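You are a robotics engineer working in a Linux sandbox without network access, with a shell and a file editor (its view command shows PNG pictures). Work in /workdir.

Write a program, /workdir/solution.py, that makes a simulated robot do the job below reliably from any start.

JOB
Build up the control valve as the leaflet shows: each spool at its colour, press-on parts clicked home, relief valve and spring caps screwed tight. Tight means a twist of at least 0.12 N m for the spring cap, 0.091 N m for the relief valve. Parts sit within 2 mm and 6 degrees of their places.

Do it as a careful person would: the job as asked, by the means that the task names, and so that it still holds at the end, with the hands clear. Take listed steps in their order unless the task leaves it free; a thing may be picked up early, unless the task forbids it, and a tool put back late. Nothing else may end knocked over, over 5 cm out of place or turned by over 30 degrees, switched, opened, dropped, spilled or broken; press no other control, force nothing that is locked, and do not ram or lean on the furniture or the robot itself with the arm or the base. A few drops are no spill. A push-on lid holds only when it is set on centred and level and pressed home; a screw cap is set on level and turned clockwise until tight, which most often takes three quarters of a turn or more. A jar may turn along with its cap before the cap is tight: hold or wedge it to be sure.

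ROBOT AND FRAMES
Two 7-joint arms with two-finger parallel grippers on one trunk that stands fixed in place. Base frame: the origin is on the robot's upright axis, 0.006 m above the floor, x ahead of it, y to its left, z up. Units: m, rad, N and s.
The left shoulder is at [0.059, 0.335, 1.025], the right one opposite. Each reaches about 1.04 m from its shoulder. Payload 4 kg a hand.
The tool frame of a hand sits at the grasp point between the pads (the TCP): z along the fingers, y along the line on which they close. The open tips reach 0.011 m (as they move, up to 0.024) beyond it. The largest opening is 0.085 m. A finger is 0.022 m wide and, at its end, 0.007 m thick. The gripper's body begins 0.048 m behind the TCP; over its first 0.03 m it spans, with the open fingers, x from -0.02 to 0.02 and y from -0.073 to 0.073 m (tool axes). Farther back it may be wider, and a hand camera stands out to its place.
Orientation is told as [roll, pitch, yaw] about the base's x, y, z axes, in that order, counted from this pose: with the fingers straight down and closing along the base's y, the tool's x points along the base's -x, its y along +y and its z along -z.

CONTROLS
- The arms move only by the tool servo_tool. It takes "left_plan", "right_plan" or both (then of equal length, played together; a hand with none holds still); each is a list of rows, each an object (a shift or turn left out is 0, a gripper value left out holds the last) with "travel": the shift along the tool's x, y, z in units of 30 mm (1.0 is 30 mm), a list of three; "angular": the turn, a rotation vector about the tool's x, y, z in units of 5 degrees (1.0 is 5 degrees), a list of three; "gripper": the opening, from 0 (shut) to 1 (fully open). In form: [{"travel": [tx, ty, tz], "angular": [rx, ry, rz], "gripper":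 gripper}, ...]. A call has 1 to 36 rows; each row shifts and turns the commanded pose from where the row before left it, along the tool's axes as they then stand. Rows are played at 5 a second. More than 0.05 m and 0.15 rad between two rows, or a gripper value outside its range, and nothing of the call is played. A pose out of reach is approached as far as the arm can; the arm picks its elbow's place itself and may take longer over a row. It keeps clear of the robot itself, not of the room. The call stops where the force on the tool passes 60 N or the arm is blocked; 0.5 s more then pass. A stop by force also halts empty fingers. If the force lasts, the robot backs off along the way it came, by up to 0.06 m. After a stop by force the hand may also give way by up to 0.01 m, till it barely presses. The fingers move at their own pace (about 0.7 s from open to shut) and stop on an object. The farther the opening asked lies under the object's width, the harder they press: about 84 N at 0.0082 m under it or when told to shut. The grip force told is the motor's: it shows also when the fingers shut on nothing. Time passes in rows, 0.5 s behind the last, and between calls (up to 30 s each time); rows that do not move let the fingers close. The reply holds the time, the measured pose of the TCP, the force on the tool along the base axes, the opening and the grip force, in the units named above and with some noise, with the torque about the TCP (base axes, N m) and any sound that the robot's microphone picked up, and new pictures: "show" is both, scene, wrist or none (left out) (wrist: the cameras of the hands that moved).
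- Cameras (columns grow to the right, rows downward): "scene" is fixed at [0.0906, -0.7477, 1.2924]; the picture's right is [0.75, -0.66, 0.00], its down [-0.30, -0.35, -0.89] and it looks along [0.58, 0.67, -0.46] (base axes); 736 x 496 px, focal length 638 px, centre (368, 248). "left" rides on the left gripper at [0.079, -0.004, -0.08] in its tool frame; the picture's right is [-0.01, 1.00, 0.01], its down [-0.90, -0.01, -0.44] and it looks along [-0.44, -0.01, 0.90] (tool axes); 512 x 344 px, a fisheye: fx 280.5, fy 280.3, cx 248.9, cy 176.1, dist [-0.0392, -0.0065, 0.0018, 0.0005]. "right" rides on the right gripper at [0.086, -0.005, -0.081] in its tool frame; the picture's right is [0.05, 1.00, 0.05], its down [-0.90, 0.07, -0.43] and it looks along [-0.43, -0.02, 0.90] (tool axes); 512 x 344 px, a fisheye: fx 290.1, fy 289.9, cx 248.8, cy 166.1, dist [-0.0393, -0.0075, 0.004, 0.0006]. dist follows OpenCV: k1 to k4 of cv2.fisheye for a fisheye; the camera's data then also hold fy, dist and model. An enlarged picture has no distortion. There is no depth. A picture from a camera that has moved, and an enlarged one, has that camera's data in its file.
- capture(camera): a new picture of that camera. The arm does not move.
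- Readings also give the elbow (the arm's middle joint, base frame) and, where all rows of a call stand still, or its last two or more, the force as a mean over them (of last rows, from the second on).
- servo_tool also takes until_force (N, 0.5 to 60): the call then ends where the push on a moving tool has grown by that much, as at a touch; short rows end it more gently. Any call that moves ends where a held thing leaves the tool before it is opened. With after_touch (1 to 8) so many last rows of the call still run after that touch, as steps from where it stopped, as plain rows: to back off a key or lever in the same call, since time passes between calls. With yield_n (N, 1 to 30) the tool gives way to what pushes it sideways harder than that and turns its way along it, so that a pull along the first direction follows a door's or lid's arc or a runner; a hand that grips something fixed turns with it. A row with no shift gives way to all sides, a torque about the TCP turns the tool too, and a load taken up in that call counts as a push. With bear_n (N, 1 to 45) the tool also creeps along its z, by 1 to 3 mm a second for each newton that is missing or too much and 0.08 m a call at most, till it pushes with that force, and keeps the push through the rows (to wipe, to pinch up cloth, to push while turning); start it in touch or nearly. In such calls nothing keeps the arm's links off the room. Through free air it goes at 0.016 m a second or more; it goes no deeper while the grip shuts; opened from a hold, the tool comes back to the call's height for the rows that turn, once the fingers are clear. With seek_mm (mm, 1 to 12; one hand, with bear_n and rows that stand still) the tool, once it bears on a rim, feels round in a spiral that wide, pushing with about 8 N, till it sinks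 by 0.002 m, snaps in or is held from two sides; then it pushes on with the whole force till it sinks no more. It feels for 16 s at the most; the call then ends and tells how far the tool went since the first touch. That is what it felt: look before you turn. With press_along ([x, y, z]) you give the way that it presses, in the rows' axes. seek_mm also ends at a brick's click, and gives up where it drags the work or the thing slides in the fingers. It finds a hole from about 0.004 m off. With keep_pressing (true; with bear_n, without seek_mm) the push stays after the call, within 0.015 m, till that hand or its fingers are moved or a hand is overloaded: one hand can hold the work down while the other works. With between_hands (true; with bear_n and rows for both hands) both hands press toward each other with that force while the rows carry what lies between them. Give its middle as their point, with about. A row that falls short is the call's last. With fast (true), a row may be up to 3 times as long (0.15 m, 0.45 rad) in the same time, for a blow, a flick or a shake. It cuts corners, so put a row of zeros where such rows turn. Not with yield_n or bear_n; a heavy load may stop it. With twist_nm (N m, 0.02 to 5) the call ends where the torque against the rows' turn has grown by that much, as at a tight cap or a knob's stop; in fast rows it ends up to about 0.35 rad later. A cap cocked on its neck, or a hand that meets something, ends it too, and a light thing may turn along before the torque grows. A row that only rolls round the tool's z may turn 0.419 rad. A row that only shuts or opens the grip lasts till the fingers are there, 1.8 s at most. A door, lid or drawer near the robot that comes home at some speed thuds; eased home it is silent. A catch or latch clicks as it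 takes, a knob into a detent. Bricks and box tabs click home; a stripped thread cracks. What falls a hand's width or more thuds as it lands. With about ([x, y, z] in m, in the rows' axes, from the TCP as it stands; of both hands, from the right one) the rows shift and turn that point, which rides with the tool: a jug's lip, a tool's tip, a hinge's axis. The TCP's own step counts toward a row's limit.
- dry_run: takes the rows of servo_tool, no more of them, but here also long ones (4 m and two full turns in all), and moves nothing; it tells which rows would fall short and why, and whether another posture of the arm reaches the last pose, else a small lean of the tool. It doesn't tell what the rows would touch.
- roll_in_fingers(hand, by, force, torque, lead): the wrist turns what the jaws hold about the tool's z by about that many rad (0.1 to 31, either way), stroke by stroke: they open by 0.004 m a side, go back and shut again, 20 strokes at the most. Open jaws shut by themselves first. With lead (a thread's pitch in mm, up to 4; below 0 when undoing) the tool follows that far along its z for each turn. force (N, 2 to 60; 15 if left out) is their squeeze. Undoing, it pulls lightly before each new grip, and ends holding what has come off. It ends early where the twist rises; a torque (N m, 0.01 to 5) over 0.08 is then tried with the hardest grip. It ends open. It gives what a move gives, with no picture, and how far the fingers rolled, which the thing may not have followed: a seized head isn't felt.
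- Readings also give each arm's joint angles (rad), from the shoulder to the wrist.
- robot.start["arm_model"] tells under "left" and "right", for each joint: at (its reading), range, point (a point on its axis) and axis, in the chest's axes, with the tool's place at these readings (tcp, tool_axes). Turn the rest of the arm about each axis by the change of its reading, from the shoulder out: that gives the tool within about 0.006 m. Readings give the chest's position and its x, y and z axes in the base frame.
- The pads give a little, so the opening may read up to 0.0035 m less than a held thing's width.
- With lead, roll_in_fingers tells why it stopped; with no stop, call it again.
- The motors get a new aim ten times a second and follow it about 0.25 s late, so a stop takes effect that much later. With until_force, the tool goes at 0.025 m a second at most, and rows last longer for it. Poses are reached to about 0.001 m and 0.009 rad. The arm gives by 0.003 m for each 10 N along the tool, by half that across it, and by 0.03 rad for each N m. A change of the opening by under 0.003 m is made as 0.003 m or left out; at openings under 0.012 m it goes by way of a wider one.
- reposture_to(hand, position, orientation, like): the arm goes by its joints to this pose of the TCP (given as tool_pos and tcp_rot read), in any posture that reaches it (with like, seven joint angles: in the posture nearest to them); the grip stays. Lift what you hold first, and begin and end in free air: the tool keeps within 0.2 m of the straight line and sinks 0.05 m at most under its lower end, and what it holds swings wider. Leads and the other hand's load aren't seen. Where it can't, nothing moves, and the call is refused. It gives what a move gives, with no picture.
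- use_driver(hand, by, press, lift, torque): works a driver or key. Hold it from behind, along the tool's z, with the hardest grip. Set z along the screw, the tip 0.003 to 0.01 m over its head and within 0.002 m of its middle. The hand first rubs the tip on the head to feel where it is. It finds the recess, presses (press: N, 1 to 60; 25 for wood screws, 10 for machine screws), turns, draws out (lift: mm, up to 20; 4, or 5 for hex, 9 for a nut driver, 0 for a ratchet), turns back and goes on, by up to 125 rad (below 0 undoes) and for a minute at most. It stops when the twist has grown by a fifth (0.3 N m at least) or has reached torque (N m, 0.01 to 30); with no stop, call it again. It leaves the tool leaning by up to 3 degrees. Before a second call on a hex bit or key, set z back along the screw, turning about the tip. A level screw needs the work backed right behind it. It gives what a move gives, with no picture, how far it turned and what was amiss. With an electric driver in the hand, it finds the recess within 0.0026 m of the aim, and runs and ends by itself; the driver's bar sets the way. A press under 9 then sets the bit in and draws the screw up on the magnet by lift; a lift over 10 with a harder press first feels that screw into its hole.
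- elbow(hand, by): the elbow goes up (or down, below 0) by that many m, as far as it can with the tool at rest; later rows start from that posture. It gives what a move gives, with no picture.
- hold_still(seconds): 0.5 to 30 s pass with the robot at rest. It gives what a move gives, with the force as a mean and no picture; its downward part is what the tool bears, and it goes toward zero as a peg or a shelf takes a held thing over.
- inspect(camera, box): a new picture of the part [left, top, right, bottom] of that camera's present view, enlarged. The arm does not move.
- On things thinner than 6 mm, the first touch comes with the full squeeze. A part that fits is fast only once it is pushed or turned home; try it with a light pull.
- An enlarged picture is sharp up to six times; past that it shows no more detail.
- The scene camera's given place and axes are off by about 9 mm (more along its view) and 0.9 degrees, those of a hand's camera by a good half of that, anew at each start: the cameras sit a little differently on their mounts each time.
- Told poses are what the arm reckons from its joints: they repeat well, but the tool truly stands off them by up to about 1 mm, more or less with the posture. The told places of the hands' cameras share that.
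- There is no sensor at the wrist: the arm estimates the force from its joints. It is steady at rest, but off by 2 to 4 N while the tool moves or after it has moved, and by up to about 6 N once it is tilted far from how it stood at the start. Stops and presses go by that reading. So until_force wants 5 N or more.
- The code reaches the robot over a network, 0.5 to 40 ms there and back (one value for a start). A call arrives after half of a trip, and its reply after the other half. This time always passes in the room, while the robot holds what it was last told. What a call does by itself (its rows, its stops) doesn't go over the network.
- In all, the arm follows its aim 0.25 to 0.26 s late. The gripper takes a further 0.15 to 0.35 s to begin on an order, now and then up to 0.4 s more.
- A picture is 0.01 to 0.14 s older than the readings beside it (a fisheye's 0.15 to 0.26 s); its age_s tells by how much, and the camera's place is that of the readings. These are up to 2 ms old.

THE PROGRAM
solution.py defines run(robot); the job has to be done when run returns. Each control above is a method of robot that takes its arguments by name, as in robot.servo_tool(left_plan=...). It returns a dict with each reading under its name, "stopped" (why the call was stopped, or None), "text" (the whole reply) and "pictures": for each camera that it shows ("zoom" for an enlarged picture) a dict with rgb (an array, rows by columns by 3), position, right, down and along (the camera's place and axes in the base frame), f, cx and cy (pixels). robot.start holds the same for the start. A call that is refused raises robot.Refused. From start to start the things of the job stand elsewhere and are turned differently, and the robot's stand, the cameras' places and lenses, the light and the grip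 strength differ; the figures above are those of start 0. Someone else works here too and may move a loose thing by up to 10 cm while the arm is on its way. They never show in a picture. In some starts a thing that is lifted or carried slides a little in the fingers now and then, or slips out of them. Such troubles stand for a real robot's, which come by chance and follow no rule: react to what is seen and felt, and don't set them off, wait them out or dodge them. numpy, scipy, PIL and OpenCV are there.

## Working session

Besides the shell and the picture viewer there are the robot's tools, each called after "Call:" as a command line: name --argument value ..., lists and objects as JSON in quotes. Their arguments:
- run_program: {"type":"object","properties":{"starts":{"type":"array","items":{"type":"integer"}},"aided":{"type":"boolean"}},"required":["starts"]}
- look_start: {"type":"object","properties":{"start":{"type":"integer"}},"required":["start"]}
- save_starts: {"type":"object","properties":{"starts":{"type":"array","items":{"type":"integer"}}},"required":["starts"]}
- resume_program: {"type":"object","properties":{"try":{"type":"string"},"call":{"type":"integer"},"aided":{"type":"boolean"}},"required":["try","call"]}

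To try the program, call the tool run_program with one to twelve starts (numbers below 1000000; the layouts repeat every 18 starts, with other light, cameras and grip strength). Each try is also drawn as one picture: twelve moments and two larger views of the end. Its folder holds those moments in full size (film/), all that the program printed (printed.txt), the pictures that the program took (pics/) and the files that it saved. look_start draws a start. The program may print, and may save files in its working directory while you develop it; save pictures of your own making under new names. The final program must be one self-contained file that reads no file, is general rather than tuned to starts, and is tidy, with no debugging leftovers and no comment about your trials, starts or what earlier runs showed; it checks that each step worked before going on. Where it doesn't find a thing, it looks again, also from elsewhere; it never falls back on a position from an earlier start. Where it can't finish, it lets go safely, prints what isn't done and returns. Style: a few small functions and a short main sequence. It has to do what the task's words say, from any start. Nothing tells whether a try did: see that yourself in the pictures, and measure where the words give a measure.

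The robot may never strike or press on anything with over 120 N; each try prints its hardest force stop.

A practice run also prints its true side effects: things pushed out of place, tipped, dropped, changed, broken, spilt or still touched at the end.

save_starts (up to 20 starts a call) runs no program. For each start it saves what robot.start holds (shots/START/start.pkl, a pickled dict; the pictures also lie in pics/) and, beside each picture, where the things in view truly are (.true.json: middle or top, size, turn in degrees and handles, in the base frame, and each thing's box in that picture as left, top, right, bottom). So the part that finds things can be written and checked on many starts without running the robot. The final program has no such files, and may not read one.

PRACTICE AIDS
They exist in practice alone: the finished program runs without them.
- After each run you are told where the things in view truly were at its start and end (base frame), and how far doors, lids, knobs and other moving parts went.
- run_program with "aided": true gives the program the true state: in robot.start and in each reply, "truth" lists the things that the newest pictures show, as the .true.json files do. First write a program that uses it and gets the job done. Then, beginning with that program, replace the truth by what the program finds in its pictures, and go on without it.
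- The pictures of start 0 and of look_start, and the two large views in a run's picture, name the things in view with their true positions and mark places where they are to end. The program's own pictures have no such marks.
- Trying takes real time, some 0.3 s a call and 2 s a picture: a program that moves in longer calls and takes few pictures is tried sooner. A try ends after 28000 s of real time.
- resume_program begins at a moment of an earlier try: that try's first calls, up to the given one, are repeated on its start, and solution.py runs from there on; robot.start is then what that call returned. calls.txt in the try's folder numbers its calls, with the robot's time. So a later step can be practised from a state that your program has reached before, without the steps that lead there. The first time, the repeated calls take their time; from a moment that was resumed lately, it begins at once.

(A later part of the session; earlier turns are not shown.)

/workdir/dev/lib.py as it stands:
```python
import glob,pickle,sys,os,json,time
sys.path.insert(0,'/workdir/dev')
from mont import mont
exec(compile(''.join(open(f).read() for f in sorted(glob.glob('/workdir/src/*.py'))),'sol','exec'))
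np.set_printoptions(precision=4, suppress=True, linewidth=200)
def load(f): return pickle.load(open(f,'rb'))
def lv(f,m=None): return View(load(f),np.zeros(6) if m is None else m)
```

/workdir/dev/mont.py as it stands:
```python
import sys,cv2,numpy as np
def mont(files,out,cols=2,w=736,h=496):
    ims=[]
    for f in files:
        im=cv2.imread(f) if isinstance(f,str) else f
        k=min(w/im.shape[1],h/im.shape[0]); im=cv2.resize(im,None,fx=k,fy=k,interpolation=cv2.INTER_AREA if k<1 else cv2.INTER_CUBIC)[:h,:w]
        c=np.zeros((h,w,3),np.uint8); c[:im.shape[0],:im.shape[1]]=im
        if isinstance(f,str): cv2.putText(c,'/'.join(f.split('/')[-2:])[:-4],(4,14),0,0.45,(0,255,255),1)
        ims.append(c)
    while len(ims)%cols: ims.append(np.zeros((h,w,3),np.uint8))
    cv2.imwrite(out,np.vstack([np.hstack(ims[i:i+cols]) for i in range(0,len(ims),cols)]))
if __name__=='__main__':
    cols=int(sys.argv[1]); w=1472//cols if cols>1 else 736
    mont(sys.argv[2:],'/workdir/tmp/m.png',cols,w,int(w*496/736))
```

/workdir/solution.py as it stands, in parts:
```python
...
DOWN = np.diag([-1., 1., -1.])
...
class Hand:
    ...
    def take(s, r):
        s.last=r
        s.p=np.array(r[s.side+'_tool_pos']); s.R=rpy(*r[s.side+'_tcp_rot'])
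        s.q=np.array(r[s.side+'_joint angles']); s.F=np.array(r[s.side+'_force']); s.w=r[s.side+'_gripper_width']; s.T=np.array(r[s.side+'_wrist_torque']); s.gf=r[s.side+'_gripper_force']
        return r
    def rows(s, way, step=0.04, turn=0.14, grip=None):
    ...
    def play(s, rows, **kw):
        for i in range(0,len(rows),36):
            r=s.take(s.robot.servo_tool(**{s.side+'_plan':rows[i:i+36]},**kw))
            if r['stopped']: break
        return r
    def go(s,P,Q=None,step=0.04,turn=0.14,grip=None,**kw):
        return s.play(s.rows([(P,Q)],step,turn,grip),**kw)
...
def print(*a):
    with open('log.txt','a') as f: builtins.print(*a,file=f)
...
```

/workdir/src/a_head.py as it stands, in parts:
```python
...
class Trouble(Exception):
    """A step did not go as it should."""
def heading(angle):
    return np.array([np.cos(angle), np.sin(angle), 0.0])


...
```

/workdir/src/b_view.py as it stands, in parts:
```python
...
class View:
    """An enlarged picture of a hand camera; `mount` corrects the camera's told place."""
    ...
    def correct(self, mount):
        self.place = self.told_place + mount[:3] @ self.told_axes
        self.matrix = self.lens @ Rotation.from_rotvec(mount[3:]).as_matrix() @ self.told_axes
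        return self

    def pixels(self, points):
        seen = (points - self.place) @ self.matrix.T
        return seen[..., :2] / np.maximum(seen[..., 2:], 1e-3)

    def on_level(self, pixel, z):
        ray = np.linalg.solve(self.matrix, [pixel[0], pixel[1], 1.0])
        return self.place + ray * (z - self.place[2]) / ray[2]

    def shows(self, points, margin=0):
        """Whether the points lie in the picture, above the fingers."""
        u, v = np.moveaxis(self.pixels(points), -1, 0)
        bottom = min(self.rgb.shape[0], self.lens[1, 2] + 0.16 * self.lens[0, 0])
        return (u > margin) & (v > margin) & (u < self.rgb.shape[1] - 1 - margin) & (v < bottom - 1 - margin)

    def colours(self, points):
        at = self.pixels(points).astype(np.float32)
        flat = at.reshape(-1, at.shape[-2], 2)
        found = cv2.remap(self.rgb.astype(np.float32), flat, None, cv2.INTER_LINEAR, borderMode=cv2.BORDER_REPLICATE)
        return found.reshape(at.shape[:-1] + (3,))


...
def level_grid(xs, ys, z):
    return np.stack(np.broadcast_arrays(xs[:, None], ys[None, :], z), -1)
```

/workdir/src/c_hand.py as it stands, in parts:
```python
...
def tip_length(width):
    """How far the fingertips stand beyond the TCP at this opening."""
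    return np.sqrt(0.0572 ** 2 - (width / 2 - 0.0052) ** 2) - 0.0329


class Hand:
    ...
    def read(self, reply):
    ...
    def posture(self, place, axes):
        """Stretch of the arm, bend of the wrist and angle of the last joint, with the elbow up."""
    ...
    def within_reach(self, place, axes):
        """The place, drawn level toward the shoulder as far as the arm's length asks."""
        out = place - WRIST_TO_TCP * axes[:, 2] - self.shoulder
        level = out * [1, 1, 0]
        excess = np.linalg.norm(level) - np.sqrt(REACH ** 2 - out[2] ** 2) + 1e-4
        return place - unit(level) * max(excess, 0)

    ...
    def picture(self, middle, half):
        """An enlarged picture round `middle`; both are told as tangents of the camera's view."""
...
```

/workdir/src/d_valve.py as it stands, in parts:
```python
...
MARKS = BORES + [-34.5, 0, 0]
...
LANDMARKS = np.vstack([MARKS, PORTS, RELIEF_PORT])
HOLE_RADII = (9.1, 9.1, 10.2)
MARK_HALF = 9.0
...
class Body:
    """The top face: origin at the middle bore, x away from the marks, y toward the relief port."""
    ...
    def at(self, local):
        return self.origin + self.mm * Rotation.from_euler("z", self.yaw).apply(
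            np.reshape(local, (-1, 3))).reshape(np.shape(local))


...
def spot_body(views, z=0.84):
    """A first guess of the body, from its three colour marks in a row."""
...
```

```bash
cd /workdir && cat >> src/d_valve.py <<'EOF'
def landmark_outline(index):
    """Points on a landmark's edge, from the landmark, and their outward normals."""
    if index >= len(MARKS):
        normals = np.array([heading(a) for a in np.arange(48) * TURN / 48])
        return normals * HOLE_RADII[index - len(MARKS)], normals
    run = np.linspace(-1, 1, 12)[:, None]
    points = [run * [0, 6, 0], run * [4, 0, 0] + [-7, MARK_HALF, 0], run * [4, 0, 0] + [-7, -MARK_HALF, 0]]
    return np.vstack(points), np.repeat([[1.0, 0, 0], [0, 1, 0], [0, -1, 0]], 12, 0)


def find_landmark(view, body, index, doubt):
    """The pixel of a mark's back edge or a hole's middle, if it lies within `doubt` mm."""
    edge, normals = landmark_outline(index)
    middle = LANDMARKS[index]
    paint = np.median(view.colours(body.at(level_grid(np.arange(-6, 19, 2), np.arange(-20, 21, 2), 0) + middle)), (0, 1))
    steps = np.arange(-doubt, doubt + 0.1, 0.75)
    shifts = level_grid(steps, steps, 0).reshape(-1, 1, 3)

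    def unlike(offset):
        seen = view.colours(body.at(middle + shifts + edge + offset * normals))
        return np.minimum(np.linalg.norm(seen - paint, axis=-1) / np.linalg.norm(paint), 0.4).mean(1)

    contrast = unlike(-1.5) + unlike(-3) - unlike(0.7) - unlike(2.2)
    middle = middle + shifts[np.argmax(contrast), 0]
    if contrast.max() < 0.3 or not view.shows(body.at(middle + edge + 2 * normals)).all():
        return None
    depth = np.arange(2.5, -2.5, -0.05)
    seen = view.colours(body.at(middle + edge[:, None] + normals[:, None] * depth[:, None]))
    slope = np.linalg.norm(ndimage.gaussian_filter1d(seen, 3, axis=1, order=1), axis=-1)
    peaks = (slope >= ndimage.maximum_filter1d(slope, 9, axis=1)) & (slope > 0.25 * slope.max(1, keepdims=True))
    offsets = depth[np.argmax(peaks, 1)]
    design = np.c_[normals[:, :2], np.ones(len(edge))]
    fit = least_squares(lambda x: design @ x - offsets, np.zeros(3), loss="cauchy", f_scale=0.15)
    if np.median(np.abs(fit.fun)) > 0.3:
        return None
    return view.pixels(body.at(middle + [*fit.x[:2], 0]))


def adjust(views, body, doubt, top=None):
    """Fits the body and the camera's mount to the landmarks seen, and to the height felt."""
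    sightings = [(view, index, find_landmark(view, body, index, doubt))
                 for view in views for index in range(len(LANDMARKS))]
    sightings = [sighting for sighting in sightings if sighting[2] is not None]
    if len(sightings) < 12:
        raise Trouble("the valve body's marks and holes do not show")

    def misfit(x):
        places = Body(x[:3], x[3], x[4] / 1000).at(LANDMARKS)
        for view in views:
            view.correct(x[5:])
        errors = [view.pixels(places[index]) - pixel for view, index, pixel in sightings]
        return np.r_[np.ravel(errors), x[5:8] / 0.01, x[8:] / 0.02, 0 if top is None else (x[2] - top) / 0.0003]

    first = np.r_[body.origin, body.yaw, body.mm * 1000, np.zeros(6)]
    fit = least_squares(misfit, first, loss="soft_l1", x_scale=0.001)
    x = fit.x
    log('adjust', len(sightings), 'rms', np.sqrt(np.mean(fit.fun[:-7] ** 2)).round(2), 'max', np.abs(fit.fun).max().round(2), x[:5], x[5:] * 1000)  #DBG
    return Body(x[:3], x[3], x[4] / 1000), x[5:]


EOF
cat > src/a_zdbg.py <<'EOF'
#DBG<
import pickle, time, os
np.set_printoptions(precision=4, suppress=True, linewidth=220)
DBG = {'n': 0, 't': 0, 'calls': 0, 'live': False}
def log(*a):
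    if not DBG['live']: return print(*a)
    with open('log.txt', 'a') as f: print(f"#{DBG['calls']} {DBG['t']:.0f}s", *a, file=f)
def say(h, tag):
    r = h.reply
    extra = [l for l in r['text'].split('\n') if not l.startswith(('t:', 'left_', 'right_', 'chest', 'left joints', 'right joints'))]
    log(f"[{tag}] {h.side[0]} p={h.place} a={h.angles.round(3)} F={h.force} Tz={r[h.side+'_wrist_torque'][2]} w={h.width} gf={r[h.side+'_gripper_force']}", r['stopped'] or '', *extra)
class Spy:
    def __init__(s, robot):
        s._r = robot; s.start = robot.start; s.Refused = robot.Refused; DBG['live'] = True; DBG['robot'] = s
    def __getattr__(s, name):
        def call(**kw):
            DBG['calls'] += 1
            r = getattr(s._r, name)(**kw)
            DBG['t'] = r.get('t', DBG['t'])
            if name == 'inspect' and kw['camera'] != 'scene':
                p = dict(r['pictures']['zoom']); p['side'] = kw['camera']; p['truth'] = r.get('truth'); p['rgb'] = None
                pickle.dump(p, open(f"c{DBG['calls']:04d}.pkl", 'wb'))
                cv2.imwrite(f"c{DBG['calls']:04d}.png", r['pictures']['zoom']['rgb'][..., ::-1])
            if r.get('truth'): DBG['truth'] = r['truth']
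            return r
        return call
def scene_zoom(name, P, half=0.06):
    robot = DBG['robot']
    if 'scene' not in DBG:
        DBG['scene'] = (robot.start.get('pictures') or {}).get('scene') or robot.capture(camera='scene')['pictures']['scene']
    c = DBG['scene']; d = np.array(P) - c['position']; z = d @ c['along']
    u = c['cx'] + c['f'] * (d @ c['right']) / z; v = c['cy'] + c['f'] * (d @ c['down']) / z; h = c['f'] * half / z
    u = np.clip(u, h * 1.48, 736 - h * 1.48); v = np.clip(v, h, 496 - h)
    r = robot.inspect(camera='scene', box=[max(0, int(u - h * 1.48)), max(0, int(v - h)), min(736, int(u + h * 1.48)), min(496, int(v + h))])
    cv2.imwrite(f"s{DBG['calls']:04d}_{name}.png", r['pictures']['zoom']['rgb'][..., ::-1])
def truth_near(P, name=''):
    T = [t for t in DBG.get('truth', []) if name in t['name']]
    if not T: return None
    t = min(T, key=lambda t: np.linalg.norm(np.array(t['centre']) - P))
    return (t['name'], t['centre'], t['foot_top_z'], t['tilt'], t['yaw'])
#DBG>
EOF
cat > dev/build.sh <<'EOF'
#!/bin/bash
# build.sh [extra file] : debug build
cd /workdir; cat src/*.py $1 > solution.py; python3 -m py_compile solution.py
EOF
chmod +x dev/build.sh
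cat > tmp/e1.py <<'EOF'
def run(robot):
    robot=Spy(robot)
    hands=[Hand(robot,s) for s in ('right','left')]
    def park(h): h.go(h.shoulder+[0.3,0.27*h.sign,0.03],(h.sign*1.6,0,0))
    for h in hands:
        h.read(robot.reposture_to(hand=h.side,position=list(h.shoulder+[0.3,0.27*h.sign,0.03]),orientation=[0,0,1.6*h.sign],like=[-0.73,0.15,0,1.6,0,1.4,2.27])); say(h,'repost'); log(h.reply[h.side+'_joint angles'])
    views=[]
    for h in hands:
        for x,y,yaw in ((0.56,0.42,0.7),(0.56,0.06,0.05),(0.62,0.08,3.1),(0.65,0.42,3.1)):
            h.go(h.within_reach(np.array([x,h.sign*y,1.05]),DOWN),(h.sign*yaw,0,0)); say(h,'view'); log(h.reply[h.side+'_joint angles'],h.posture(h.place,h.axes))
            views.append(h.picture((0,-0.62),0.8)); log(views[-1].lens.ravel())
        park(h)
    guess=spot_body(views); log(guess)
    out={}
    for h in hands:
        vs=[]; target=guess.at([-20,29,0]); d=target-h.shoulder; az=np.arctan2(d[1],d[0])
        for spin,height in ((2.4,0.17),(1.2,0.09),(0,0.17),(-1.2,0.09),(-2.4,0.12)):
            yaw=az+np.pi-h.sign*spin
            h.go(h.within_reach(target+0.06*heading(yaw)+height*UP,DOWN),(yaw,0,0)); say(h,'cal'); log(h.reply[h.side+'_joint angles'])
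            vs.append(h.picture((0,-0.42),0.6))
        body,h.mount=adjust(vs,guess,15)
        body,h.mount=adjust(vs,body,3)
        spot=min((body.at([-30,29,0]),body.at([-28,126,0])),key=lambda p:np.linalg.norm(p-h.shoulder))
        h.go(h.within_reach(spot+0.09*UP,DOWN),(body.yaw-h.sign*np.pi/2,0,0),width=0)
        h.go(spot+0.04*UP); say(h,'above')
        for k in range(2):
            h.play(h.rows([(spot+0.01*UP,h.angles)],step=0.002),until_force=6); say(h,'touch')
            h.play([{}]*3); say(h,'still')
            if k==0: h.go(spot+0.035*UP)
        top=h.place[2]-tip_length(0)
        h.play([{}]*8,bear_n=10); say(h,'bear10')
        h.play([{}]*8,bear_n=25); say(h,'bear25')
        h.go(h.within_reach(spot+0.12*UP,DOWN),width=0.085)
        body,h.mount=adjust(vs,body,3,top)
        out[h.side]=(body.origin,body.yaw,body.mm,h.mount)
        T=[t for t in robot.start['truth'] if np.linalg.norm((t['centre']-h.shoulder)[:2])<0.72 and t['centre'][1]*h.sign>0]
        seen=set()
        for t in T:
            if t['name'] in seen: continue
            seen.add(t['name'])
            P=np.array(t['centre']); d=P-h.shoulder; yaw=np.arctan2(d[1],d[0])-h.sign*0.6
            p=P-0.0*heading(yaw); p[2]=0.93
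            h.go(h.within_reach(p,DOWN),(yaw,0,0)); h.picture((0,-0.05),0.25); log(t['name'])
        park(h)
    pickle.dump(out,open('cal.pkl','wb'))
EOF
dev/build.sh tmp/e1.py
```

```text
(no output)
```

Call:
run_program --starts '[0,4]' --aided true

```text
start 0: the program crashed; ended at 72 s after 42 calls; force stops 0; side effects: none; picture: runs/008_start0/film.png
truly, at the start (base frame, m): red-collared spool middle [0.706, 0.294, 0.799], turned -15.0 degrees; centring spring middle [0.739, 0.437, 0.746], turned -70.0 degrees; yellow-collared spool middle [0.713, 0.248, 0.799], turned 125.0 degrees; centring spring middle [0.493, -0.138, 0.746], turned -48.0 degrees; blue-collared spool middle [0.699, 0.339, 0.799], turned -85.0 degrees; centring spring middle [0.465, 0.14, 0.746], turned -126.0 degrees; port plug middle [0.641, 0.121, 0.745], turned 74.0 degrees; port plug middle [0.592, -0.326, 0.745], turned -153.0 degrees; relief valve middle [0.72, 0.202, 0.803], turned 56.0 degrees; tamper cap middle [0.496, -0.232, 0.744], turned 143.0 degrees; spool seal middle [0.579, -0.419, 0.739], turned 175.0 degrees; spool seal middle [0.58, 0.002, 0.739], turned 6.0 degrees; spool seal middle [0.537, 0.305, 0.739], turned -39.0 degrees; spring retainer middle [0.551, 0.088, 0.74], turned -62.0 degrees; spring retainer middle [0.491, 0.001, 0.74], turned 93.0 degrees; spring cap middle [0.749, -0.23, 0.751], turned -41.0 degrees
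truly, at the end (base frame, m): red-collared spool middle [0.706, 0.294, 0.799], turned -15.0 degrees; centring spring middle [0.739, 0.437, 0.746], turned -70.0 degrees; yellow-collared spool middle [0.713, 0.248, 0.799], turned 125.0 degrees; centring spring middle [0.493, -0.138, 0.746], turned -48.0 degrees; blue-collared spool middle [0.699, 0.339, 0.799], turned -85.0 degrees; centring spring middle [0.465, 0.14, 0.746], turned -126.0 degrees; port plug middle [0.641, 0.121, 0.745], turned 74.0 degrees; port plug middle [0.592, -0.326, 0.745], turned -153.0 degrees; relief valve middle [0.72, 0.202, 0.803], turned 56.0 degrees; tamper cap middle [0.496, -0.232, 0.744], turned 143.0 degrees; spool seal middle [0.579, -0.419, 0.739], turned 175.0 degrees; spool seal middle [0.58, 0.002, 0.739], turned 6.0 degrees; spool seal middle [0.537, 0.305, 0.739], turned -39.0 degrees; spring retainer middle [0.715, -0.088, 0.74], turned 31.0 degrees; spring retainer middle [0.551, 0.088, 0.74], turned -62.0 degrees; spring retainer middle [0.491, 0.001, 0.74], turned 93.0 degrees
Traceback (most recent call last):
  File "solution.py", line 409, in run
    h.go(h.within_reach(spot+0.12*UP,DOWN),width=0.085)
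    ~~~~^^^^^^^^^^^^^^^^^^^^^^^^^^^^^^^^^^^^^^^^^^^^^^^
  File "solution.py", line 242, in go
    self.follow([(place, self.goal_angles(place, self.angles if angles is None else angles))], **options)
    ~~~~~~~~~~~^^^^^^^^^^^^^^^^^^^^^^^^^^^^^^^^^^^^^^^^^^^^^^^^^^^^^^^^^^^^^^^^^^^^^^^^^^^^^^^^^^^^^^^^^^
  File "solution.py", line 239, in follow
    raise Trouble(f"the {self.side} arm did not get where it should")
<run_path>.Trouble: the right arm did not get where it should

start 4: the program crashed; ended at 73 s after 42 calls; force stops 0; side effects: none; picture: runs/008_start4/film.png
truly, at the start (base frame, m): red-collared spool middle [0.669, 0.227, 0.808], turned 7.0 degrees; centring spring middle [0.562, 0.417, 0.746], turned 116.0 degrees; yellow-collared spool middle [0.673, 0.335, 0.808], turned 116.0 degrees; centring spring middle [0.826, 0.373, 0.746], turned 51.0 degrees; blue-collared spool middle [0.671, 0.281, 0.808], turned -20.0 degrees; centring spring middle [0.586, 0.248, 0.746], turned -47.0 degrees; port plug middle [0.58, -0.187, 0.745], turned -144.0 degrees; port plug middle [0.621, -0.31, 0.745], turned 57.0 degrees; relief valve middle [0.668, 0.173, 0.812], turned -154.0 degrees; tamper cap middle [0.393, -0.281, 0.743], turned 164.0 degrees; spool seal middle [0.553, 0.345, 0.738], turned 17.0 degrees; spool seal middle [0.474, 0.092, 0.738], turned -133.0 degrees; spool seal middle [0.41, -0.086, 0.738], turned -43.0 degrees; spring retainer middle [0.669, -0.025, 0.739], turned 174.0 degrees; spring retainer middle [0.467, -0.035, 0.739], turned 68.0 degrees; spring retainer middle [0.396, -0.322, 0.739], turned -61.0 degrees
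truly, at the end (base frame, m): red-collared spool middle [0.669, 0.227, 0.808], turned 7.0 degrees; centring spring middle [0.562, 0.417, 0.746], turned 116.0 degrees; yellow-collared spool middle [0.673, 0.335, 0.808], turned 116.0 degrees; centring spring middle [0.826, 0.373, 0.746], turned 51.0 degrees; blue-collared spool middle [0.671, 0.281, 0.808], turned -20.0 degrees; centring spring middle [0.586, 0.248, 0.746], turned -47.0 degrees; port plug middle [0.58, -0.187, 0.745], turned -144.0 degrees; port plug middle [0.621, -0.31, 0.745], turned 57.0 degrees; relief valve middle [0.668, 0.173, 0.812], turned -154.0 degrees; tamper cap middle [0.393, -0.281, 0.743], turned 164.0 degrees; spool seal middle [0.553, 0.345, 0.738], turned 17.0 degrees; spool seal middle [0.474, 0.092, 0.738], turned -133.0 degrees; spool seal middle [0.41, -0.086, 0.738], turned -43.0 degrees; spring retainer middle [0.669, -0.025, 0.739], turned 174.0 degrees; spring retainer middle [0.467, -0.035, 0.739], turned 68.0 degrees; spring retainer middle [0.396, -0.322, 0.739], turned -61.0 degrees
Traceback (most recent call last):
  File "solution.py", line 409, in run
    h.go(h.within_reach(spot+0.12*UP,DOWN),width=0.085)
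    ~~~~^^^^^^^^^^^^^^^^^^^^^^^^^^^^^^^^^^^^^^^^^^^^^^^
  File "solution.py", line 242, in go
    self.follow([(place, self.goal_angles(place, self.angles if angles is None else angles))], **options)
    ~~~~~~~~~~~^^^^^^^^^^^^^^^^^^^^^^^^^^^^^^^^^^^^^^^^^^^^^^^^^^^^^^^^^^^^^^^^^^^^^^^^^^^^^^^^^^^^^^^^^^
  File "solution.py", line 239, in follow
    raise Trouble(f"the {self.side} arm did not get where it should")
<run_path>.Trouble: the right arm did not get where it should
```

```bash
cd /workdir; d=$(ls -d runs/* | tail -2|head -1); cut -c1-260 $d/log.txt | grep -v -E '\[(view|cal)\]' | sed 's/np.float64//g' | awk 'NR<9||NR>20'; grep -E 'adjust|touch' $(ls -d runs/* | tail -1)/log.txt | cut -c1-200
```

```text
#3 4s [repost] r p=[ 0.3599 -0.6005  1.0551] a=[4.681 0.002 0.   ] F=[ 0.8  0.4 -0.3] Tz=-0.29 w=0.0853 gf=0.1 
#3 4s [-0.665, 0.232, 0.093, 1.562, -0.023, 1.349, 2.3]
#4 7s [repost] l p=[0.3595 0.6002 1.0548] a=[ 1.602  0.006 -0.002] F=[0.1 1.  1.6] Tz=-0.03 w=0.0853 gf=0.0 
#4 7s [-0.637, 0.232, 0.134, 1.564, -0.037, 1.351, 2.314]
#5 9s [-0.298, 0.494, -0.201, 1.206, 0.093, 1.449, 2.553] ((0.6073123964531147), (1.4453937217475272), (2.6264840055111938))
#6 9s [315.4   0.  256.    0.  315.4 436.6   0.    0.    1. ]
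#7 13s [0.319, 0.686, -0.407, 0.913, 0.253, 1.585, 2.449] ((0.6597059856080686), (1.5671097403438627), (2.5936277810999977))
#8 13s [315.4   0.  256.    0.  315.4 436.6   0.    0.    1. ]
#22 38s Body(origin=array([ 0.6578, -0.0711,  0.84  ]), yaw=(0.07532889082834011), mm=(0.0009163918804081602), colours=())
#23 43s [0.346, 1.068, -0.469, 0.253, 0.426, 1.848, 2.395]
#25 45s [0.243, 0.876, -0.316, 0.908, 0.244, 1.389, 1.161]
#27 47s [0.422, 0.696, -0.072, 0.965, 0.047, 1.475, -0.028]
#29 50s [0.616, 0.852, 0.183, 0.923, -0.145, 1.379, -1.208]
#31 52s [0.569, 1.098, 0.379, 0.312, -0.339, 1.751, -2.391]
#32 52s adjust 27 rms 6.69 max 46.58 [ 0.6636 -0.0768  0.8407  0.0968  0.9015] [-0.4136  4.4494 -0.8841 -7.246   9.6982 28.5644]
#32 52s adjust 29 rms 0.75 max 2.54 [ 0.6639 -0.0765  0.8402  0.1083  0.9025] [-0.35    4.1001 -1.1434 -4.0556  6.4579 40.7873]
#34 56s [above] r p=[ 0.6336 -0.0533  0.8813] a=[ 1.677 -0.002  0.003] F=[ 0.4 -0.3 -0.5] Tz=-0.32 w=0.0 gf=64.6 
#35 60s [touch] r p=[ 0.6344 -0.054   0.8546] a=[ 1.677 -0.002  0.003] F=[-0.7 -0.1  1.7] Tz=0.0 w=0.0 gf=64.9 stopped in row 16 (right hand): the force on the tool changed by as much as was asked; the commanded pose now lies on the row's line, as far along as
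#36 61s [still] r p=[ 0.6345 -0.054   0.8546] a=[ 1.677 -0.002  0.002] F=[-0.4  0.1  1. ] Tz=0.0 w=0.0 gf=64.7 
#38 65s [touch] r p=[ 0.6339 -0.0528  0.8545] a=[ 1.677 -0.002  0.003] F=[-1.5 -0.4  2.3] Tz=-0.11 w=0.0 gf=64.6 stopped in row 13 (right hand): the force on the tool changed by as much as was asked; the commanded pose now lies on the row's line, as far along 
#39 66s [still] r p=[ 0.634  -0.0528  0.8545] a=[ 1.677 -0.002  0.002] F=[-1.3 -0.4  1.9] Tz=-0.11 w=0.0 gf=65.2 
#40 68s [bear10] r p=[ 0.6339 -0.0528  0.8545] a=[ 1.679 -0.002 -0.002] F=[-2.9 -0.5 11.1] Tz=-0.07 w=0.0 gf=65.0 
#41 70s [bear25] r p=[ 0.6338 -0.0528  0.8544] a=[ 1.677 -0.002 -0.005] F=[-7.8 -3.  25. ] Tz=-0.1 w=0.0 gf=65.0 
#32 54s adjust 25 rms 6.98 max 42.01 [ 0.5801 -0.0309  0.8535 -0.1175  1.0841] [ -5.8862   0.7369  -1.8327 -10.7912   3.4418   4.7535]
#32 54s adjust 24 rms 1.46 max 4.51 [ 0.5804 -0.031   0.8537 -0.1165  1.087 ] [ -5.5943   0.7902  -1.8976 -11.7368   5.0097   4.6657]
#35 61s [touch] r p=[0.5514 0.0046 0.8702] a=[ 1.461 -0.002  0.002] F=[-0.5  0.4  0.7] Tz=0.34 w=0.0 gf=27.0 stopped in row 15 (right hand): the force on the tool changed by as much as was asked; the 
#38 66s [touch] r p=[0.5516 0.004  0.8698] a=[ 1.461 -0.002  0.002] F=[0.1 0.2 0.1] Tz=0.22 w=0.0 gf=27.3 stopped in row 13 (right hand): the force on the tool changed by as much as was asked; the com
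```

```bash
cd /workdir && grep touch runs/008_start0/log.txt | head -1 | cut -c150-; cat >> dev/lib.py <<'EOF'
def lv(f,m=None):
    p=load(f)
    if p['rgb'] is None: p['rgb']=cv2.imread(f[:-3]+'png')[...,::-1].copy()
    v=View(p,np.zeros(6) if m is None else m); v.side=p.get('side'); v.truth=p.get('truth'); v.file=f
    return v
EOF
cat > tmp/t3.py <<'EOF'
exec(open('/workdir/dev/lib.py').read())
ims=[]
for d in ('runs/008_start0','runs/008_start4'):
    fs=sorted(glob.glob(d+'/c0*.pkl')); V=[lv(f) for f in fs]
    b=spot_body(V[:8]); vs=V[8:13]
    for doubt in (15,6,3,3): b,m=adjust(vs,b,doubt)
    for v in vs:
        v.correct(m); row=[]
        for i in range(6):
            p=find_landmark(v,b,i,3)
            if p is None: row.append([np.nan]*2); continue
            P=v.on_level(p,b.origin[2]); l=Rotation.from_euler('z',-b.yaw).apply(P-b.origin)/b.mm
            row.append((l-LANDMARKS[i])[:2])
        print(np.round(np.ravel(row),2))
    for v in vs[:3]: ims.append(v.colours(b.at(level_grid(np.arange(35,-60,-0.33),np.arange(150,-95,-0.33),0))).astype(np.uint8)[...,::-1])
mont(ims,'tmp/m.png',2,743,288)
EOF
python3 tmp/t3.py
```

```text
rce on the tool changed by as much as was asked; the commanded pose now lies on the row's line, as far along as the tool got stopped in row 16 (right hand): the force on the tool changed by as much as was asked; the commanded pose now lies on the row's line, as far along as the tool got
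adjust 27 rms 6.69 max 46.58 [ 0.6636 -0.0768  0.8407  0.0968  0.9015] [-0.4136  4.4494 -0.8841 -7.246   9.6982 28.5644]
adjust 29 rms 0.75 max 2.54 [ 0.6639 -0.0765  0.8402  0.1083  0.9025] [-0.35    4.1001 -1.1434 -4.0556  6.4579 40.7873]
adjust 29 rms 0.73 max 2.41 [ 0.6639 -0.0765  0.8405  0.1097  0.9024] [-0.3413  3.9938 -1.3119 -3.1725  6.0559 42.1818]
adjust 29 rms 0.73 max 2.45 [ 0.664  -0.0765  0.8401  0.1093  0.9038] [-0.3081  3.8904 -1.1521 -3.3526  6.2848 41.9532]
[ 0.57  0.47  0.61  0.11  0.7  -0.73  0.17  0.02  0.5   0.19 -0.62 -0.22]
[-0.04  0.22 -0.09  0.31 -0.21  0.37 -0.05  0.15 -0.2   0.21 -0.68 -0.13]
[ 0.4   0.05  0.1  -0.36 -0.12 -0.38  0.2   0.6   0.12  0.03  0.32  0.18]
[-0.17 -0.23 -0.57 -0.45   nan   nan -0.03  0.05 -0.86 -0.58 -0.2  -0.38]
[ 0.52  0.3   0.36  0.32  0.16 -0.01  0.54 -0.5  -0.02 -0.33 -0.27 -0.59]
adjust 25 rms 6.98 max 42.01 [ 0.5801 -0.0309  0.8535 -0.1175  1.0841] [ -5.8862   0.7369  -1.8327 -10.7912   3.4418   4.7535]
adjust 24 rms 1.46 max 4.51 [ 0.5804 -0.031   0.8537 -0.1165  1.087 ] [ -5.5943   0.7902  -1.8976 -11.7368   5.0097   4.6657]
adjust 25 rms 1.41 max 4.1 [ 0.5804 -0.0311  0.8538 -0.1173  1.0876] [ -5.7707   1.0044  -2.2569 -11.9642   4.486    3.9112]
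adjust 25 rms 1.41 max 4.1 [ 0.5803 -0.0311  0.8537 -0.1174  1.0875] [ -5.7513   1.0166  -2.1987 -12.0914   4.5043   4.007 ]
[ 0.98  0.11  1.05 -0.04  1.2  -0.5   0.95  0.06  1.24 -0.16  0.04 -0.56]
[-0.02  0.16 -0.12  0.15   nan   nan  0.04  0.13 -0.21  0.25   nan   nan]
[ 0.1  -0.09  0.22 -0.13  0.19  0.05  0.17  0.    0.23 -0.05 -0.17  0.2 ]
[-0.36  0.56 -0.48  0.66   nan   nan -0.25  0.54   nan   nan -0.52 -0.13]
[ 0.01 -0.68 -0.62 -0.63   nan   nan  0.21 -0.96 -0.85 -0.8  -0.23 -2.27]
```

View /workdir/tmp/m.png

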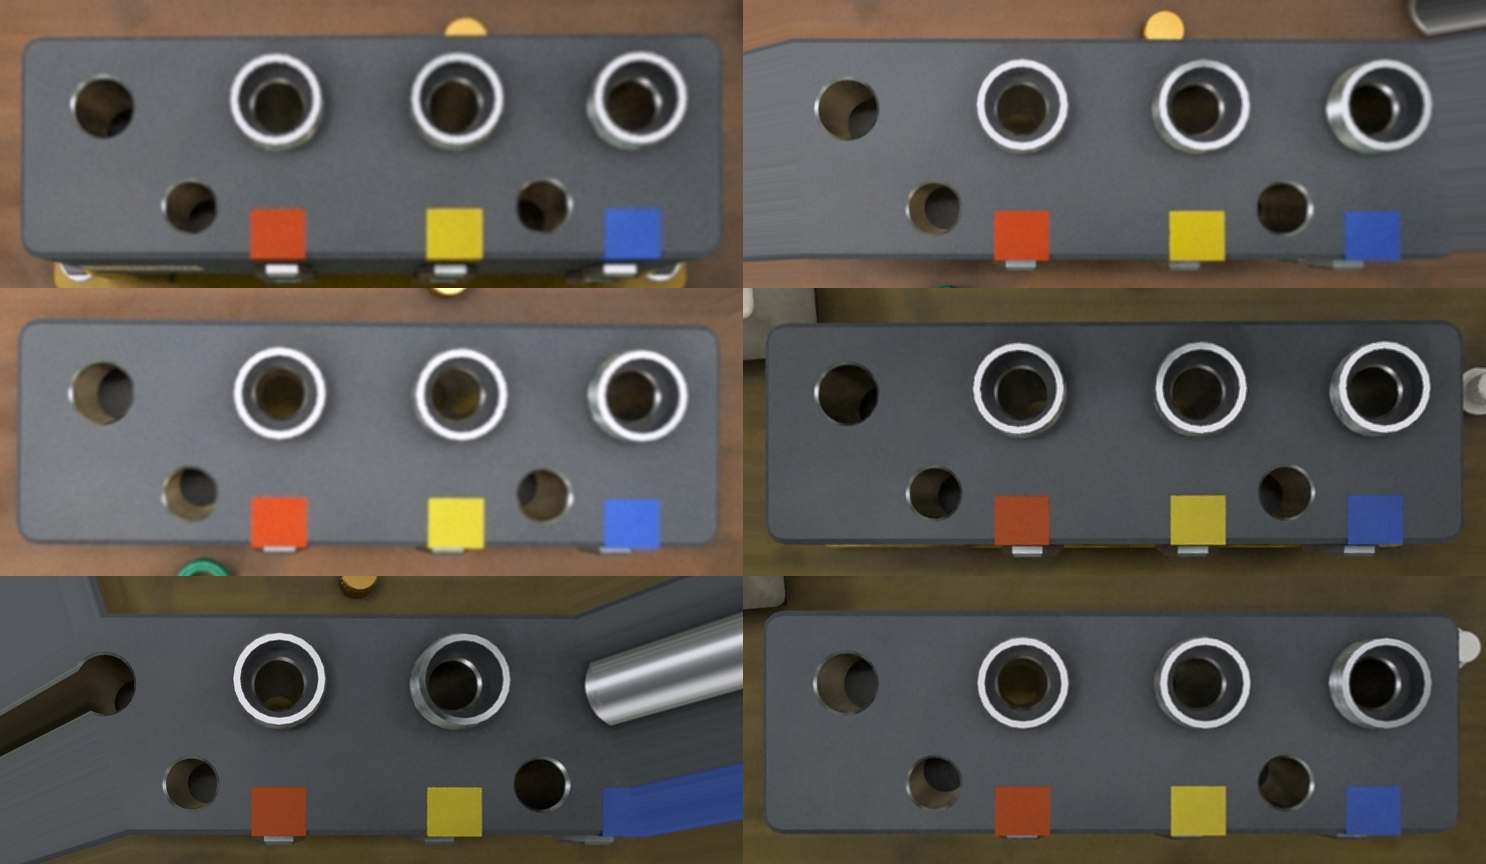

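```bash
cd /workdir && cat > tmp/e2.py <<'EOF'
def run(robot):
    robot=Spy(robot)
    hands=[Hand(robot,s) for s in ('right','left')]
    for h in hands:
        h.read(robot.reposture_to(hand=h.side,position=list(h.shoulder+[0.3,0.27*h.sign,0.03]),orientation=[0,0,1.6*h.sign],like=[-0.73,0.15,0,1.6,0,1.4,2.27]))
    guess=Body(np.array([0.5803,-0.0311,0.8457]),-0.117,0.0011)
    h=hands[0]
    target=guess.at([-20,29,0]); d=target-h.shoulder; az=np.arctan2(d[1],d[0])
    def pic():
        say(h,'cal'); log(h.reply[h.side+'_joint angles']); h.picture((0,-0.42),0.6)
    for k,spin in enumerate((2.0,1.0,0,-1.0,-2.0,-1.0,0,1.0)):
        yaw=az+np.pi-h.sign*spin
        h.go(target+0.15*UP,(yaw,0,0)); 
        if k<3: pic()
        h.play([{}]*3); pic()
    for dx,dy,dz in ((0.06,0,0.15),(-0.06,0,0.15),(0,-0.08,0.15),(0,-0.05,0.08),(0,-0.05,0.24)):
        h.go(target+[dx,dy,dz],(yaw,0,0)); pic(); h.play([{}]*3); pic()
    spot=guess.at([-30,29,0])
    h.go(spot+0.09*UP,width=0)
    h.go(spot+0.035*UP); say(h,'above')
    h.play(h.rows([(spot+0.01*UP,h.angles)],step=0.002),until_force=6); say(h,'touch')
    h.play([{}]*8,bear_n=25); say(h,'bear25')
    try: h.go(spot+0.12*UP,width=0.085)
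    except Trouble: pass
    say(h,'up')
EOF
dev/build.sh tmp/e2.py
```

```text
(no output)
```

Call:
run_program --starts '[4]' --aided true

```text
start 4: the program ran to its end; ended at 57 s after 56 calls; force stops 0; side effects: none; picture: runs/009_start4/film.png
truly, at the start (base frame, m): red-collared spool middle [0.669, 0.227, 0.808], turned 7.0 degrees; centring spring middle [0.562, 0.417, 0.746], turned 116.0 degrees; yellow-collared spool middle [0.673, 0.335, 0.808], turned 116.0 degrees; centring spring middle [0.826, 0.373, 0.746], turned 51.0 degrees; blue-collared spool middle [0.671, 0.281, 0.808], turned -20.0 degrees; centring spring middle [0.586, 0.248, 0.746], turned -47.0 degrees; port plug middle [0.58, -0.187, 0.745], turned -144.0 degrees; port plug middle [0.621, -0.31, 0.745], turned 57.0 degrees; relief valve middle [0.668, 0.173, 0.812], turned -154.0 degrees; tamper cap middle [0.393, -0.281, 0.743], turned 164.0 degrees; spool seal middle [0.553, 0.345, 0.738], turned 17.0 degrees; spool seal middle [0.474, 0.092, 0.738], turned -133.0 degrees; spool seal middle [0.41, -0.086, 0.738], turned -43.0 degrees; spring retainer middle [0.669, -0.025, 0.739], turned 174.0 degrees; spring retainer middle [0.467, -0.035, 0.739], turned 68.0 degrees; spring retainer middle [0.396, -0.322, 0.739], turned -61.0 degrees
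truly, at the end (base frame, m): red-collared spool middle [0.669, 0.227, 0.808], turned 7.0 degrees; centring spring middle [0.562, 0.417, 0.746], turned 116.0 degrees; yellow-collared spool middle [0.673, 0.335, 0.808], turned 116.0 degrees; centring spring middle [0.826, 0.373, 0.746], turned 51.0 degrees; blue-collared spool middle [0.671, 0.281, 0.808], turned -20.0 degrees; centring spring middle [0.586, 0.248, 0.746], turned -47.0 degrees; port plug middle [0.58, -0.187, 0.745], turned -144.0 degrees; port plug middle [0.621, -0.31, 0.745], turned 57.0 degrees; relief valve middle [0.668, 0.173, 0.812], turned -154.0 degrees; tamper cap middle [0.393, -0.281, 0.743], turned 164.0 degrees; spool seal middle [0.553, 0.345, 0.738], turned 17.0 degrees; spool seal middle [0.474, 0.092, 0.738], turned -133.0 degrees; spool seal middle [0.41, -0.086, 0.738], turned -43.0 degrees; spring retainer middle [0.669, -0.025, 0.739], turned 174.0 degrees; spring retainer middle [0.467, -0.035, 0.739], turned 68.0 degrees; spring retainer middle [0.396, -0.322, 0.739], turned -61.0 degrees
```

```bash
cd /workdir && d=$(ls -d runs/* | tail -1); tail -3 $d/log.txt | cut -c1-400; cat > tmp/t4.py <<'EOF'
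exec(open('/workdir/dev/lib.py').read())
d=sorted(glob.glob('runs/*'))[-1]
vs=[lv(f) for f in sorted(glob.glob(d+'/c0*.pkl'))]
b=Body(np.array([0.5803,-0.0311,0.8457]),-0.117,0.0011)
for doubt in (15,6,3): b,m=adjust(vs,b,doubt)
S=[(k,i,find_landmark(v,b,i,3)) for k,v in enumerate(vs) for i in range(6)]; S=[s for s in S if s[2] is not None]
L0=[v.lens.copy() for v in vs]
def mis(x,free):
    P=Body(x[:3],x[3],x[4]/1000).at(LANDMARKS)
    for v,l in zip(vs,L0):
        v.lens=l@np.diag([1+x[11],1+x[11]+x[12],1]); v.correct(x[5:11])
    return np.r_[np.ravel([vs[k].pixels(P[i])-p for k,i,p in S]),x[5:8]/0.01,x[8:11]/0.02,(x[2]-0.8457)/0.0003,x[11:]/(0.05 if free else 1e-6)]
for free in (0,1):
    f=least_squares(mis,np.r_[b.origin,b.yaw,b.mm*1000,m,0,0],args=(free,),x_scale=0.001,loss='soft_l1'); x=f.x
    print(x[:5],x[5:]*1000,np.sqrt(np.mean(f.fun**2)))
    mis(x,free); bb=Body(x[:3],x[3],x[4]/1000)
for k,v in enumerate(vs):
    row=np.full((6,2),np.nan)
    for kk,i,p in S:
        if kk==k: row[i]=(Rotation.from_euler('z',-bb.yaw).apply(v.on_level(p,bb.origin[2])-bb.origin)/bb.mm-LANDMARKS[i])[:2]
    print(v.file[-8:-4],np.round(row.ravel(),2))
EOF
python3 tmp/t4.py
```

```text
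#54 54s [touch] r p=[0.5514 0.004  0.8701] a=[ 4.723 -0.005  0.   ] F=[1.5 1.8 0.8] Tz=0.18 w=0.0 gf=27.2 stopped in row 9 (right hand): the force on the tool changed by as much as was asked; the commanded pose now lies on the row's line, as far along as the tool got stopped in row 9 (right hand): the force on the tool changed by as much as was asked; the commanded pose now lies on the row's line,
#55 56s [bear25] r p=[0.5513 0.004  0.87  ] a=[ 4.723 -0.002  0.005] F=[-5.  -3.4 24.3] Tz=0.17 w=0.0 gf=26.9 
#56 57s [up] r p=[0.5516 0.0049 0.9496] a=[ 4.726  0.    -0.002] F=[ 2.9  1.1 -1. ] Tz=0.25 w=0.0831 gf=0.1 
adjust 97 rms 1.09 max 4.91 [ 0.58   -0.0307  0.8517 -0.1149  1.0768] [-8.5946 -0.9242  1.9983 -7.4944 -8.66   -3.5545]
adjust 99 rms 1.07 max 4.54 [ 0.5801 -0.0307  0.8516 -0.1146  1.0771] [-8.78   -1.0137  1.9697 -7.2746 -9.3286 -3.9681]
adjust 99 rms 1.06 max 4.56 [ 0.58   -0.0307  0.8513 -0.1146  1.0771] [-8.7654 -1.1337  2.2646 -7.3428 -9.3142 -3.9279]
[ 0.5801 -0.0307  0.8457 -0.1143  1.0768] [-8.7597 -3.5497  7.3472 -7.5659 -9.3983 -3.8136  0.     -0.    ] 1.0452551139632684
[ 0.5801 -0.0307  0.8457 -0.1143  1.0768] [-8.7678 -3.5439  7.347  -7.5658 -9.4312 -3.8166  0.1083 -0.2434] 1.044634369884557
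0006 [ 1.27 -0.49  1.19 -0.58  1.02 -0.51  1.42 -0.36  1.13 -0.57  0.6  -0.72]
0008 [-0.16  0.39 -0.2   0.45 -0.33  0.65 -0.06  0.48 -0.24  0.5  -1.13  0.2 ]
0010 [-0.48 -0.37 -0.4  -0.03   nan   nan -0.56 -0.44   nan   nan -1.15 -0.49]
0012 [ 0.15  0.07  0.1  -0.05   nan   nan  0.18  0.11   nan   nan -0.24  0.12]
0014 [ 0.08  0.47 -0.53  0.34   nan   nan  0.51  0.39 -0.65  0.    0.22  0.16]
0016 [ 0.04 -0.04 -0.04 -0.15   nan   nan  0.14 -0.04 -0.11 -0.38 -0.32 -0.02]
0019 [ 0.15  0.06 -0.11  0.05 -0.44 -0.24  0.36  0.03 -0.12 -0.03  0.39 -0.65]
0022 [-0.02  0.12 -0.11  0.17 -0.2  -0.04   nan   nan -0.02  0.07   nan   nan]
0025 [ 0.37 -0.11  0.14 -0.12 -0.25 -0.33  0.55 -0.02  0.05 -0.2   0.54 -0.95]
0028 [ 0.24  0.18  0.08  0.09   nan   nan  0.34  0.11 -0.   -0.12 -0.19  0.15]
0031 [ 0.02  0.04  0.83  0.05   nan   nan  0.08  0.07   nan   nan -0.33  0.14]
0033 [-0.26  0.36 -0.15  0.68   nan   nan -0.24  0.2    nan   nan -0.94  0.02]
0035 [ 0.14  0.02  0.21  0.16   nan   nan  0.21  0.1    nan   nan -0.23  0.04]
0037 [ 0.17  0.14  0.03 -0.04   nan   nan  0.17  0.19   nan   nan -0.04  0.37]
0039 [ 0.07 -0.11  0.04 -0.22   nan   nan  0.16 -0.01   nan   nan -0.06  0.09]
0041 [-0.13  0.29 -0.01  0.21  0.1   0.29 -0.2   0.33  0.11  0.23   nan   nan]
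0043 [-0.12  0.01 -0.12 -0.14 -0.21 -0.13 -0.09  0.07 -0.06 -0.17   nan   nan]
0045 [ 1.21 -0.26  1.08 -0.17   nan   nan  1.28 -0.29   nan   nan   nan   nan]
0047 [-0.18 -0.02 -0.2   0.06   nan   nan -0.16 -0.01   nan   nan   nan   nan]
0049 [-1.21 -1.56 -1.35 -1.49 -1.46 -1.68 -1.32 -1.64 -1.27 -1.55 -1.83 -1.73]
0051 [ 0.59  0.2   1.52  0.1   0.34  0.04  0.62  0.24  0.44 -0.04  0.22  0.4 ]
```

```bash
cd /workdir && sed -i 's/^vs=.*/vs=[lv(f) for f in sorted(glob.glob(d+"\/c0*.pkl")) if int(f[-8:-4]) not in (6,10,14,33,37,41,45,49)]/' tmp/t4.py && python3 tmp/t4.py | tail -16
sed -i "s/r\['stopped'\] or '', \*extra)/*[e[:330] for e in extra])/" src/a_zdbg.py
cat > tmp/e3.py <<'EOF'
def run(robot):
    robot=Spy(robot)
    hands=[Hand(robot,s) for s in ('right','left')]
    for h in hands:
        h.read(robot.reposture_to(hand=h.side,position=list(h.shoulder+[0.3,0.27*h.sign,0.03]),orientation=[0,0,1.6*h.sign],like=[-0.73,0.15,0,1.6,0,1.4,2.27]))
    b=Body(np.array([0.5801,-0.0307,0.8457]),-0.1143,0.00108)
    h=hands[0]
    spot=b.at([-30,29,0])
    h.go(spot+0.12*UP,(-1.6,0,0),width=0); say(h,'a')
    for k in range(4):
        h.play([{'travel':[0.01,0,0]}]); say(h,'x+0.3')
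    for k in range(4):
        h.play([{'travel':[0,0,0.01]}]); say(h,'z+0.3')
    for k in range(3):
        h.play([{'travel':[0,0,1]}]*2); say(h,'down60')
        h.play([{'travel':[0,0,-1]}]*2); say(h,'up60')
    h.go(spot+0.035*UP); say(h,'above')
    h.play(h.rows([(spot+0.01*UP,h.angles)],step=0.002),until_force=6); say(h,'touch')
    h.play([{}]*8,bear_n=25); say(h,'bear25')
    h.play([{}]*3); say(h,'still')
    for k in range(3):
        h.play([{'travel':[0,0,-1/3]}]); say(h,'up10')
    h.play([{}]*12,bear_n=10); say(h,'bear10')
    for k in range(2):
        h.play([{'travel':[0,0,-1/3]}]); say(h,'up10')
EOF
dev/build.sh tmp/e3.py
```

```text
adjust 62 rms 0.47 max 1.87 [ 0.5801 -0.0306  0.8448 -0.1142  1.0774] [-7.7132 -4.0015  7.8824 -6.8363 -4.8281 -2.1064]
[ 0.58   -0.0306  0.8457 -0.1141  1.0779] [-7.7538 -3.6113  6.9329 -6.739  -4.8542 -2.02   -0.      0.    ] 0.4202485004656209
[ 0.58   -0.0306  0.8457 -0.1141  1.0779] [-7.7516 -3.6199  6.9514 -6.7127 -4.8466 -2.0129 -0.1839  0.1394] 0.4202661309931218
0008 [-0.    0.29 -0.11  0.26 -0.23  0.23 -0.02  0.34 -0.1   0.22 -1.11 -0.2 ]
0012 [ 0.11 -0.06  0.84 -0.24   nan   nan  0.13 -0.02   nan   nan -0.26  0.01]
0016 [-0.09 -0.04 -0.12 -0.16   nan   nan  0.01 -0.01 -0.16 -0.32 -0.38  0.04]
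0019 [ 0.09  0.19 -0.05  0.11 -0.3  -0.07  0.22  0.26 -0.07  0.07  0.33 -0.36]
0022 [ 0.09  0.18  0.02  0.18 -0.12 -0.     nan   nan  0.07  0.1    nan   nan]
0025 [ 0.33  0.03  0.2  -0.05 -0.12 -0.17  0.51  0.17  0.16 -0.11  0.48 -0.67]
0028 [ 0.09  0.15  0.01  0.06   nan   nan  0.19  0.13 -0.05 -0.08 -0.25  0.2 ]
0031 [-0.03 -0.1   0.73 -0.15   nan   nan  0.05 -0.02   nan   nan -0.32  0.  ]
0035 [-0.06 -0.13 -0.06 -0.17   nan   nan  0.02 -0.02   nan   nan -0.3  -0.06]
0039 [ 0.11 -0.15   nan   nan   nan   nan  0.17 -0.12   nan   nan -0.13 -0.06]
0043 [-0.12  0.01 -0.18 -0.17 -0.22 -0.22 -0.08  0.06 -0.12 -0.23   nan   nan]
0047 [ 0.12  0.03  0.06 -0.01   nan   nan  0.16  0.03   nan   nan   nan   nan]
0051 [ 0.21  0.07  0.14 -0.08  0.07 -0.28  0.2   0.07 -0.07 -0.23 -0.14  0.14]
```

Call:
run_program --starts '[4]' --aided true

```text
start 4: the program ran to its end; ended at 36 s after 29 calls; force stops 0; side effects: none; picture: runs/010_start4/film.png
truly, at the start (base frame, m): red-collared spool middle [0.669, 0.227, 0.808], turned 7.0 degrees; centring spring middle [0.562, 0.417, 0.746], turned 116.0 degrees; yellow-collared spool middle [0.673, 0.335, 0.808], turned 116.0 degrees; centring spring middle [0.826, 0.373, 0.746], turned 51.0 degrees; blue-collared spool middle [0.671, 0.281, 0.808], turned -20.0 degrees; centring spring middle [0.586, 0.248, 0.746], turned -47.0 degrees; port plug middle [0.58, -0.187, 0.745], turned -144.0 degrees; port plug middle [0.621, -0.31, 0.745], turned 57.0 degrees; relief valve middle [0.668, 0.173, 0.812], turned -154.0 degrees; tamper cap middle [0.393, -0.281, 0.743], turned 164.0 degrees; spool seal middle [0.553, 0.345, 0.738], turned 17.0 degrees; spool seal middle [0.474, 0.092, 0.738], turned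 -133.0 degrees; spool seal middle [0.41, -0.086, 0.738], turned -43.0 degrees; spring retainer middle [0.669, -0.025, 0.739], turned 174.0 degrees; spring retainer middle [0.467, -0.035, 0.739], turned 68.0 degrees; spring retainer middle [0.396, -0.322, 0.739], turned -61.0 degrees
truly, at the end (base frame, m): red-collared spool middle [0.669, 0.227, 0.808], turned 7.0 degrees; centring spring middle [0.562, 0.417, 0.746], turned 116.0 degrees; yellow-collared spool middle [0.673, 0.335, 0.808], turned 116.0 degrees; centring spring middle [0.826, 0.373, 0.746], turned 51.0 degrees; blue-collared spool middle [0.671, 0.281, 0.808], turned -20.0 degrees; centring spring middle [0.586, 0.248, 0.746], turned -47.0 degrees; port plug middle [0.621, -0.31, 0.745], turned 57.0 degrees; relief valve middle [0.668, 0.173, 0.812], turned -154.0 degrees; tamper cap middle [0.393, -0.281, 0.743], turned 164.0 degrees; spool seal middle [0.553, 0.345, 0.738], turned 17.0 degrees; spool seal middle [0.474, 0.092, 0.738], turned -133.0 degrees; spool seal middle [0.41, -0.086, 0.738], turned -43.0 degrees; spring retainer middle [0.669, -0.025, 0.739], turned 174.0 degrees; spring retainer middle [0.467, -0.035, 0.739], turned 68.0 degrees; spring retainer middle [0.396, -0.322, 0.739], turned -61.0 degrees; spring cap middle [0.704, -0.218, 0.752], turned 82.0 degrees
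```

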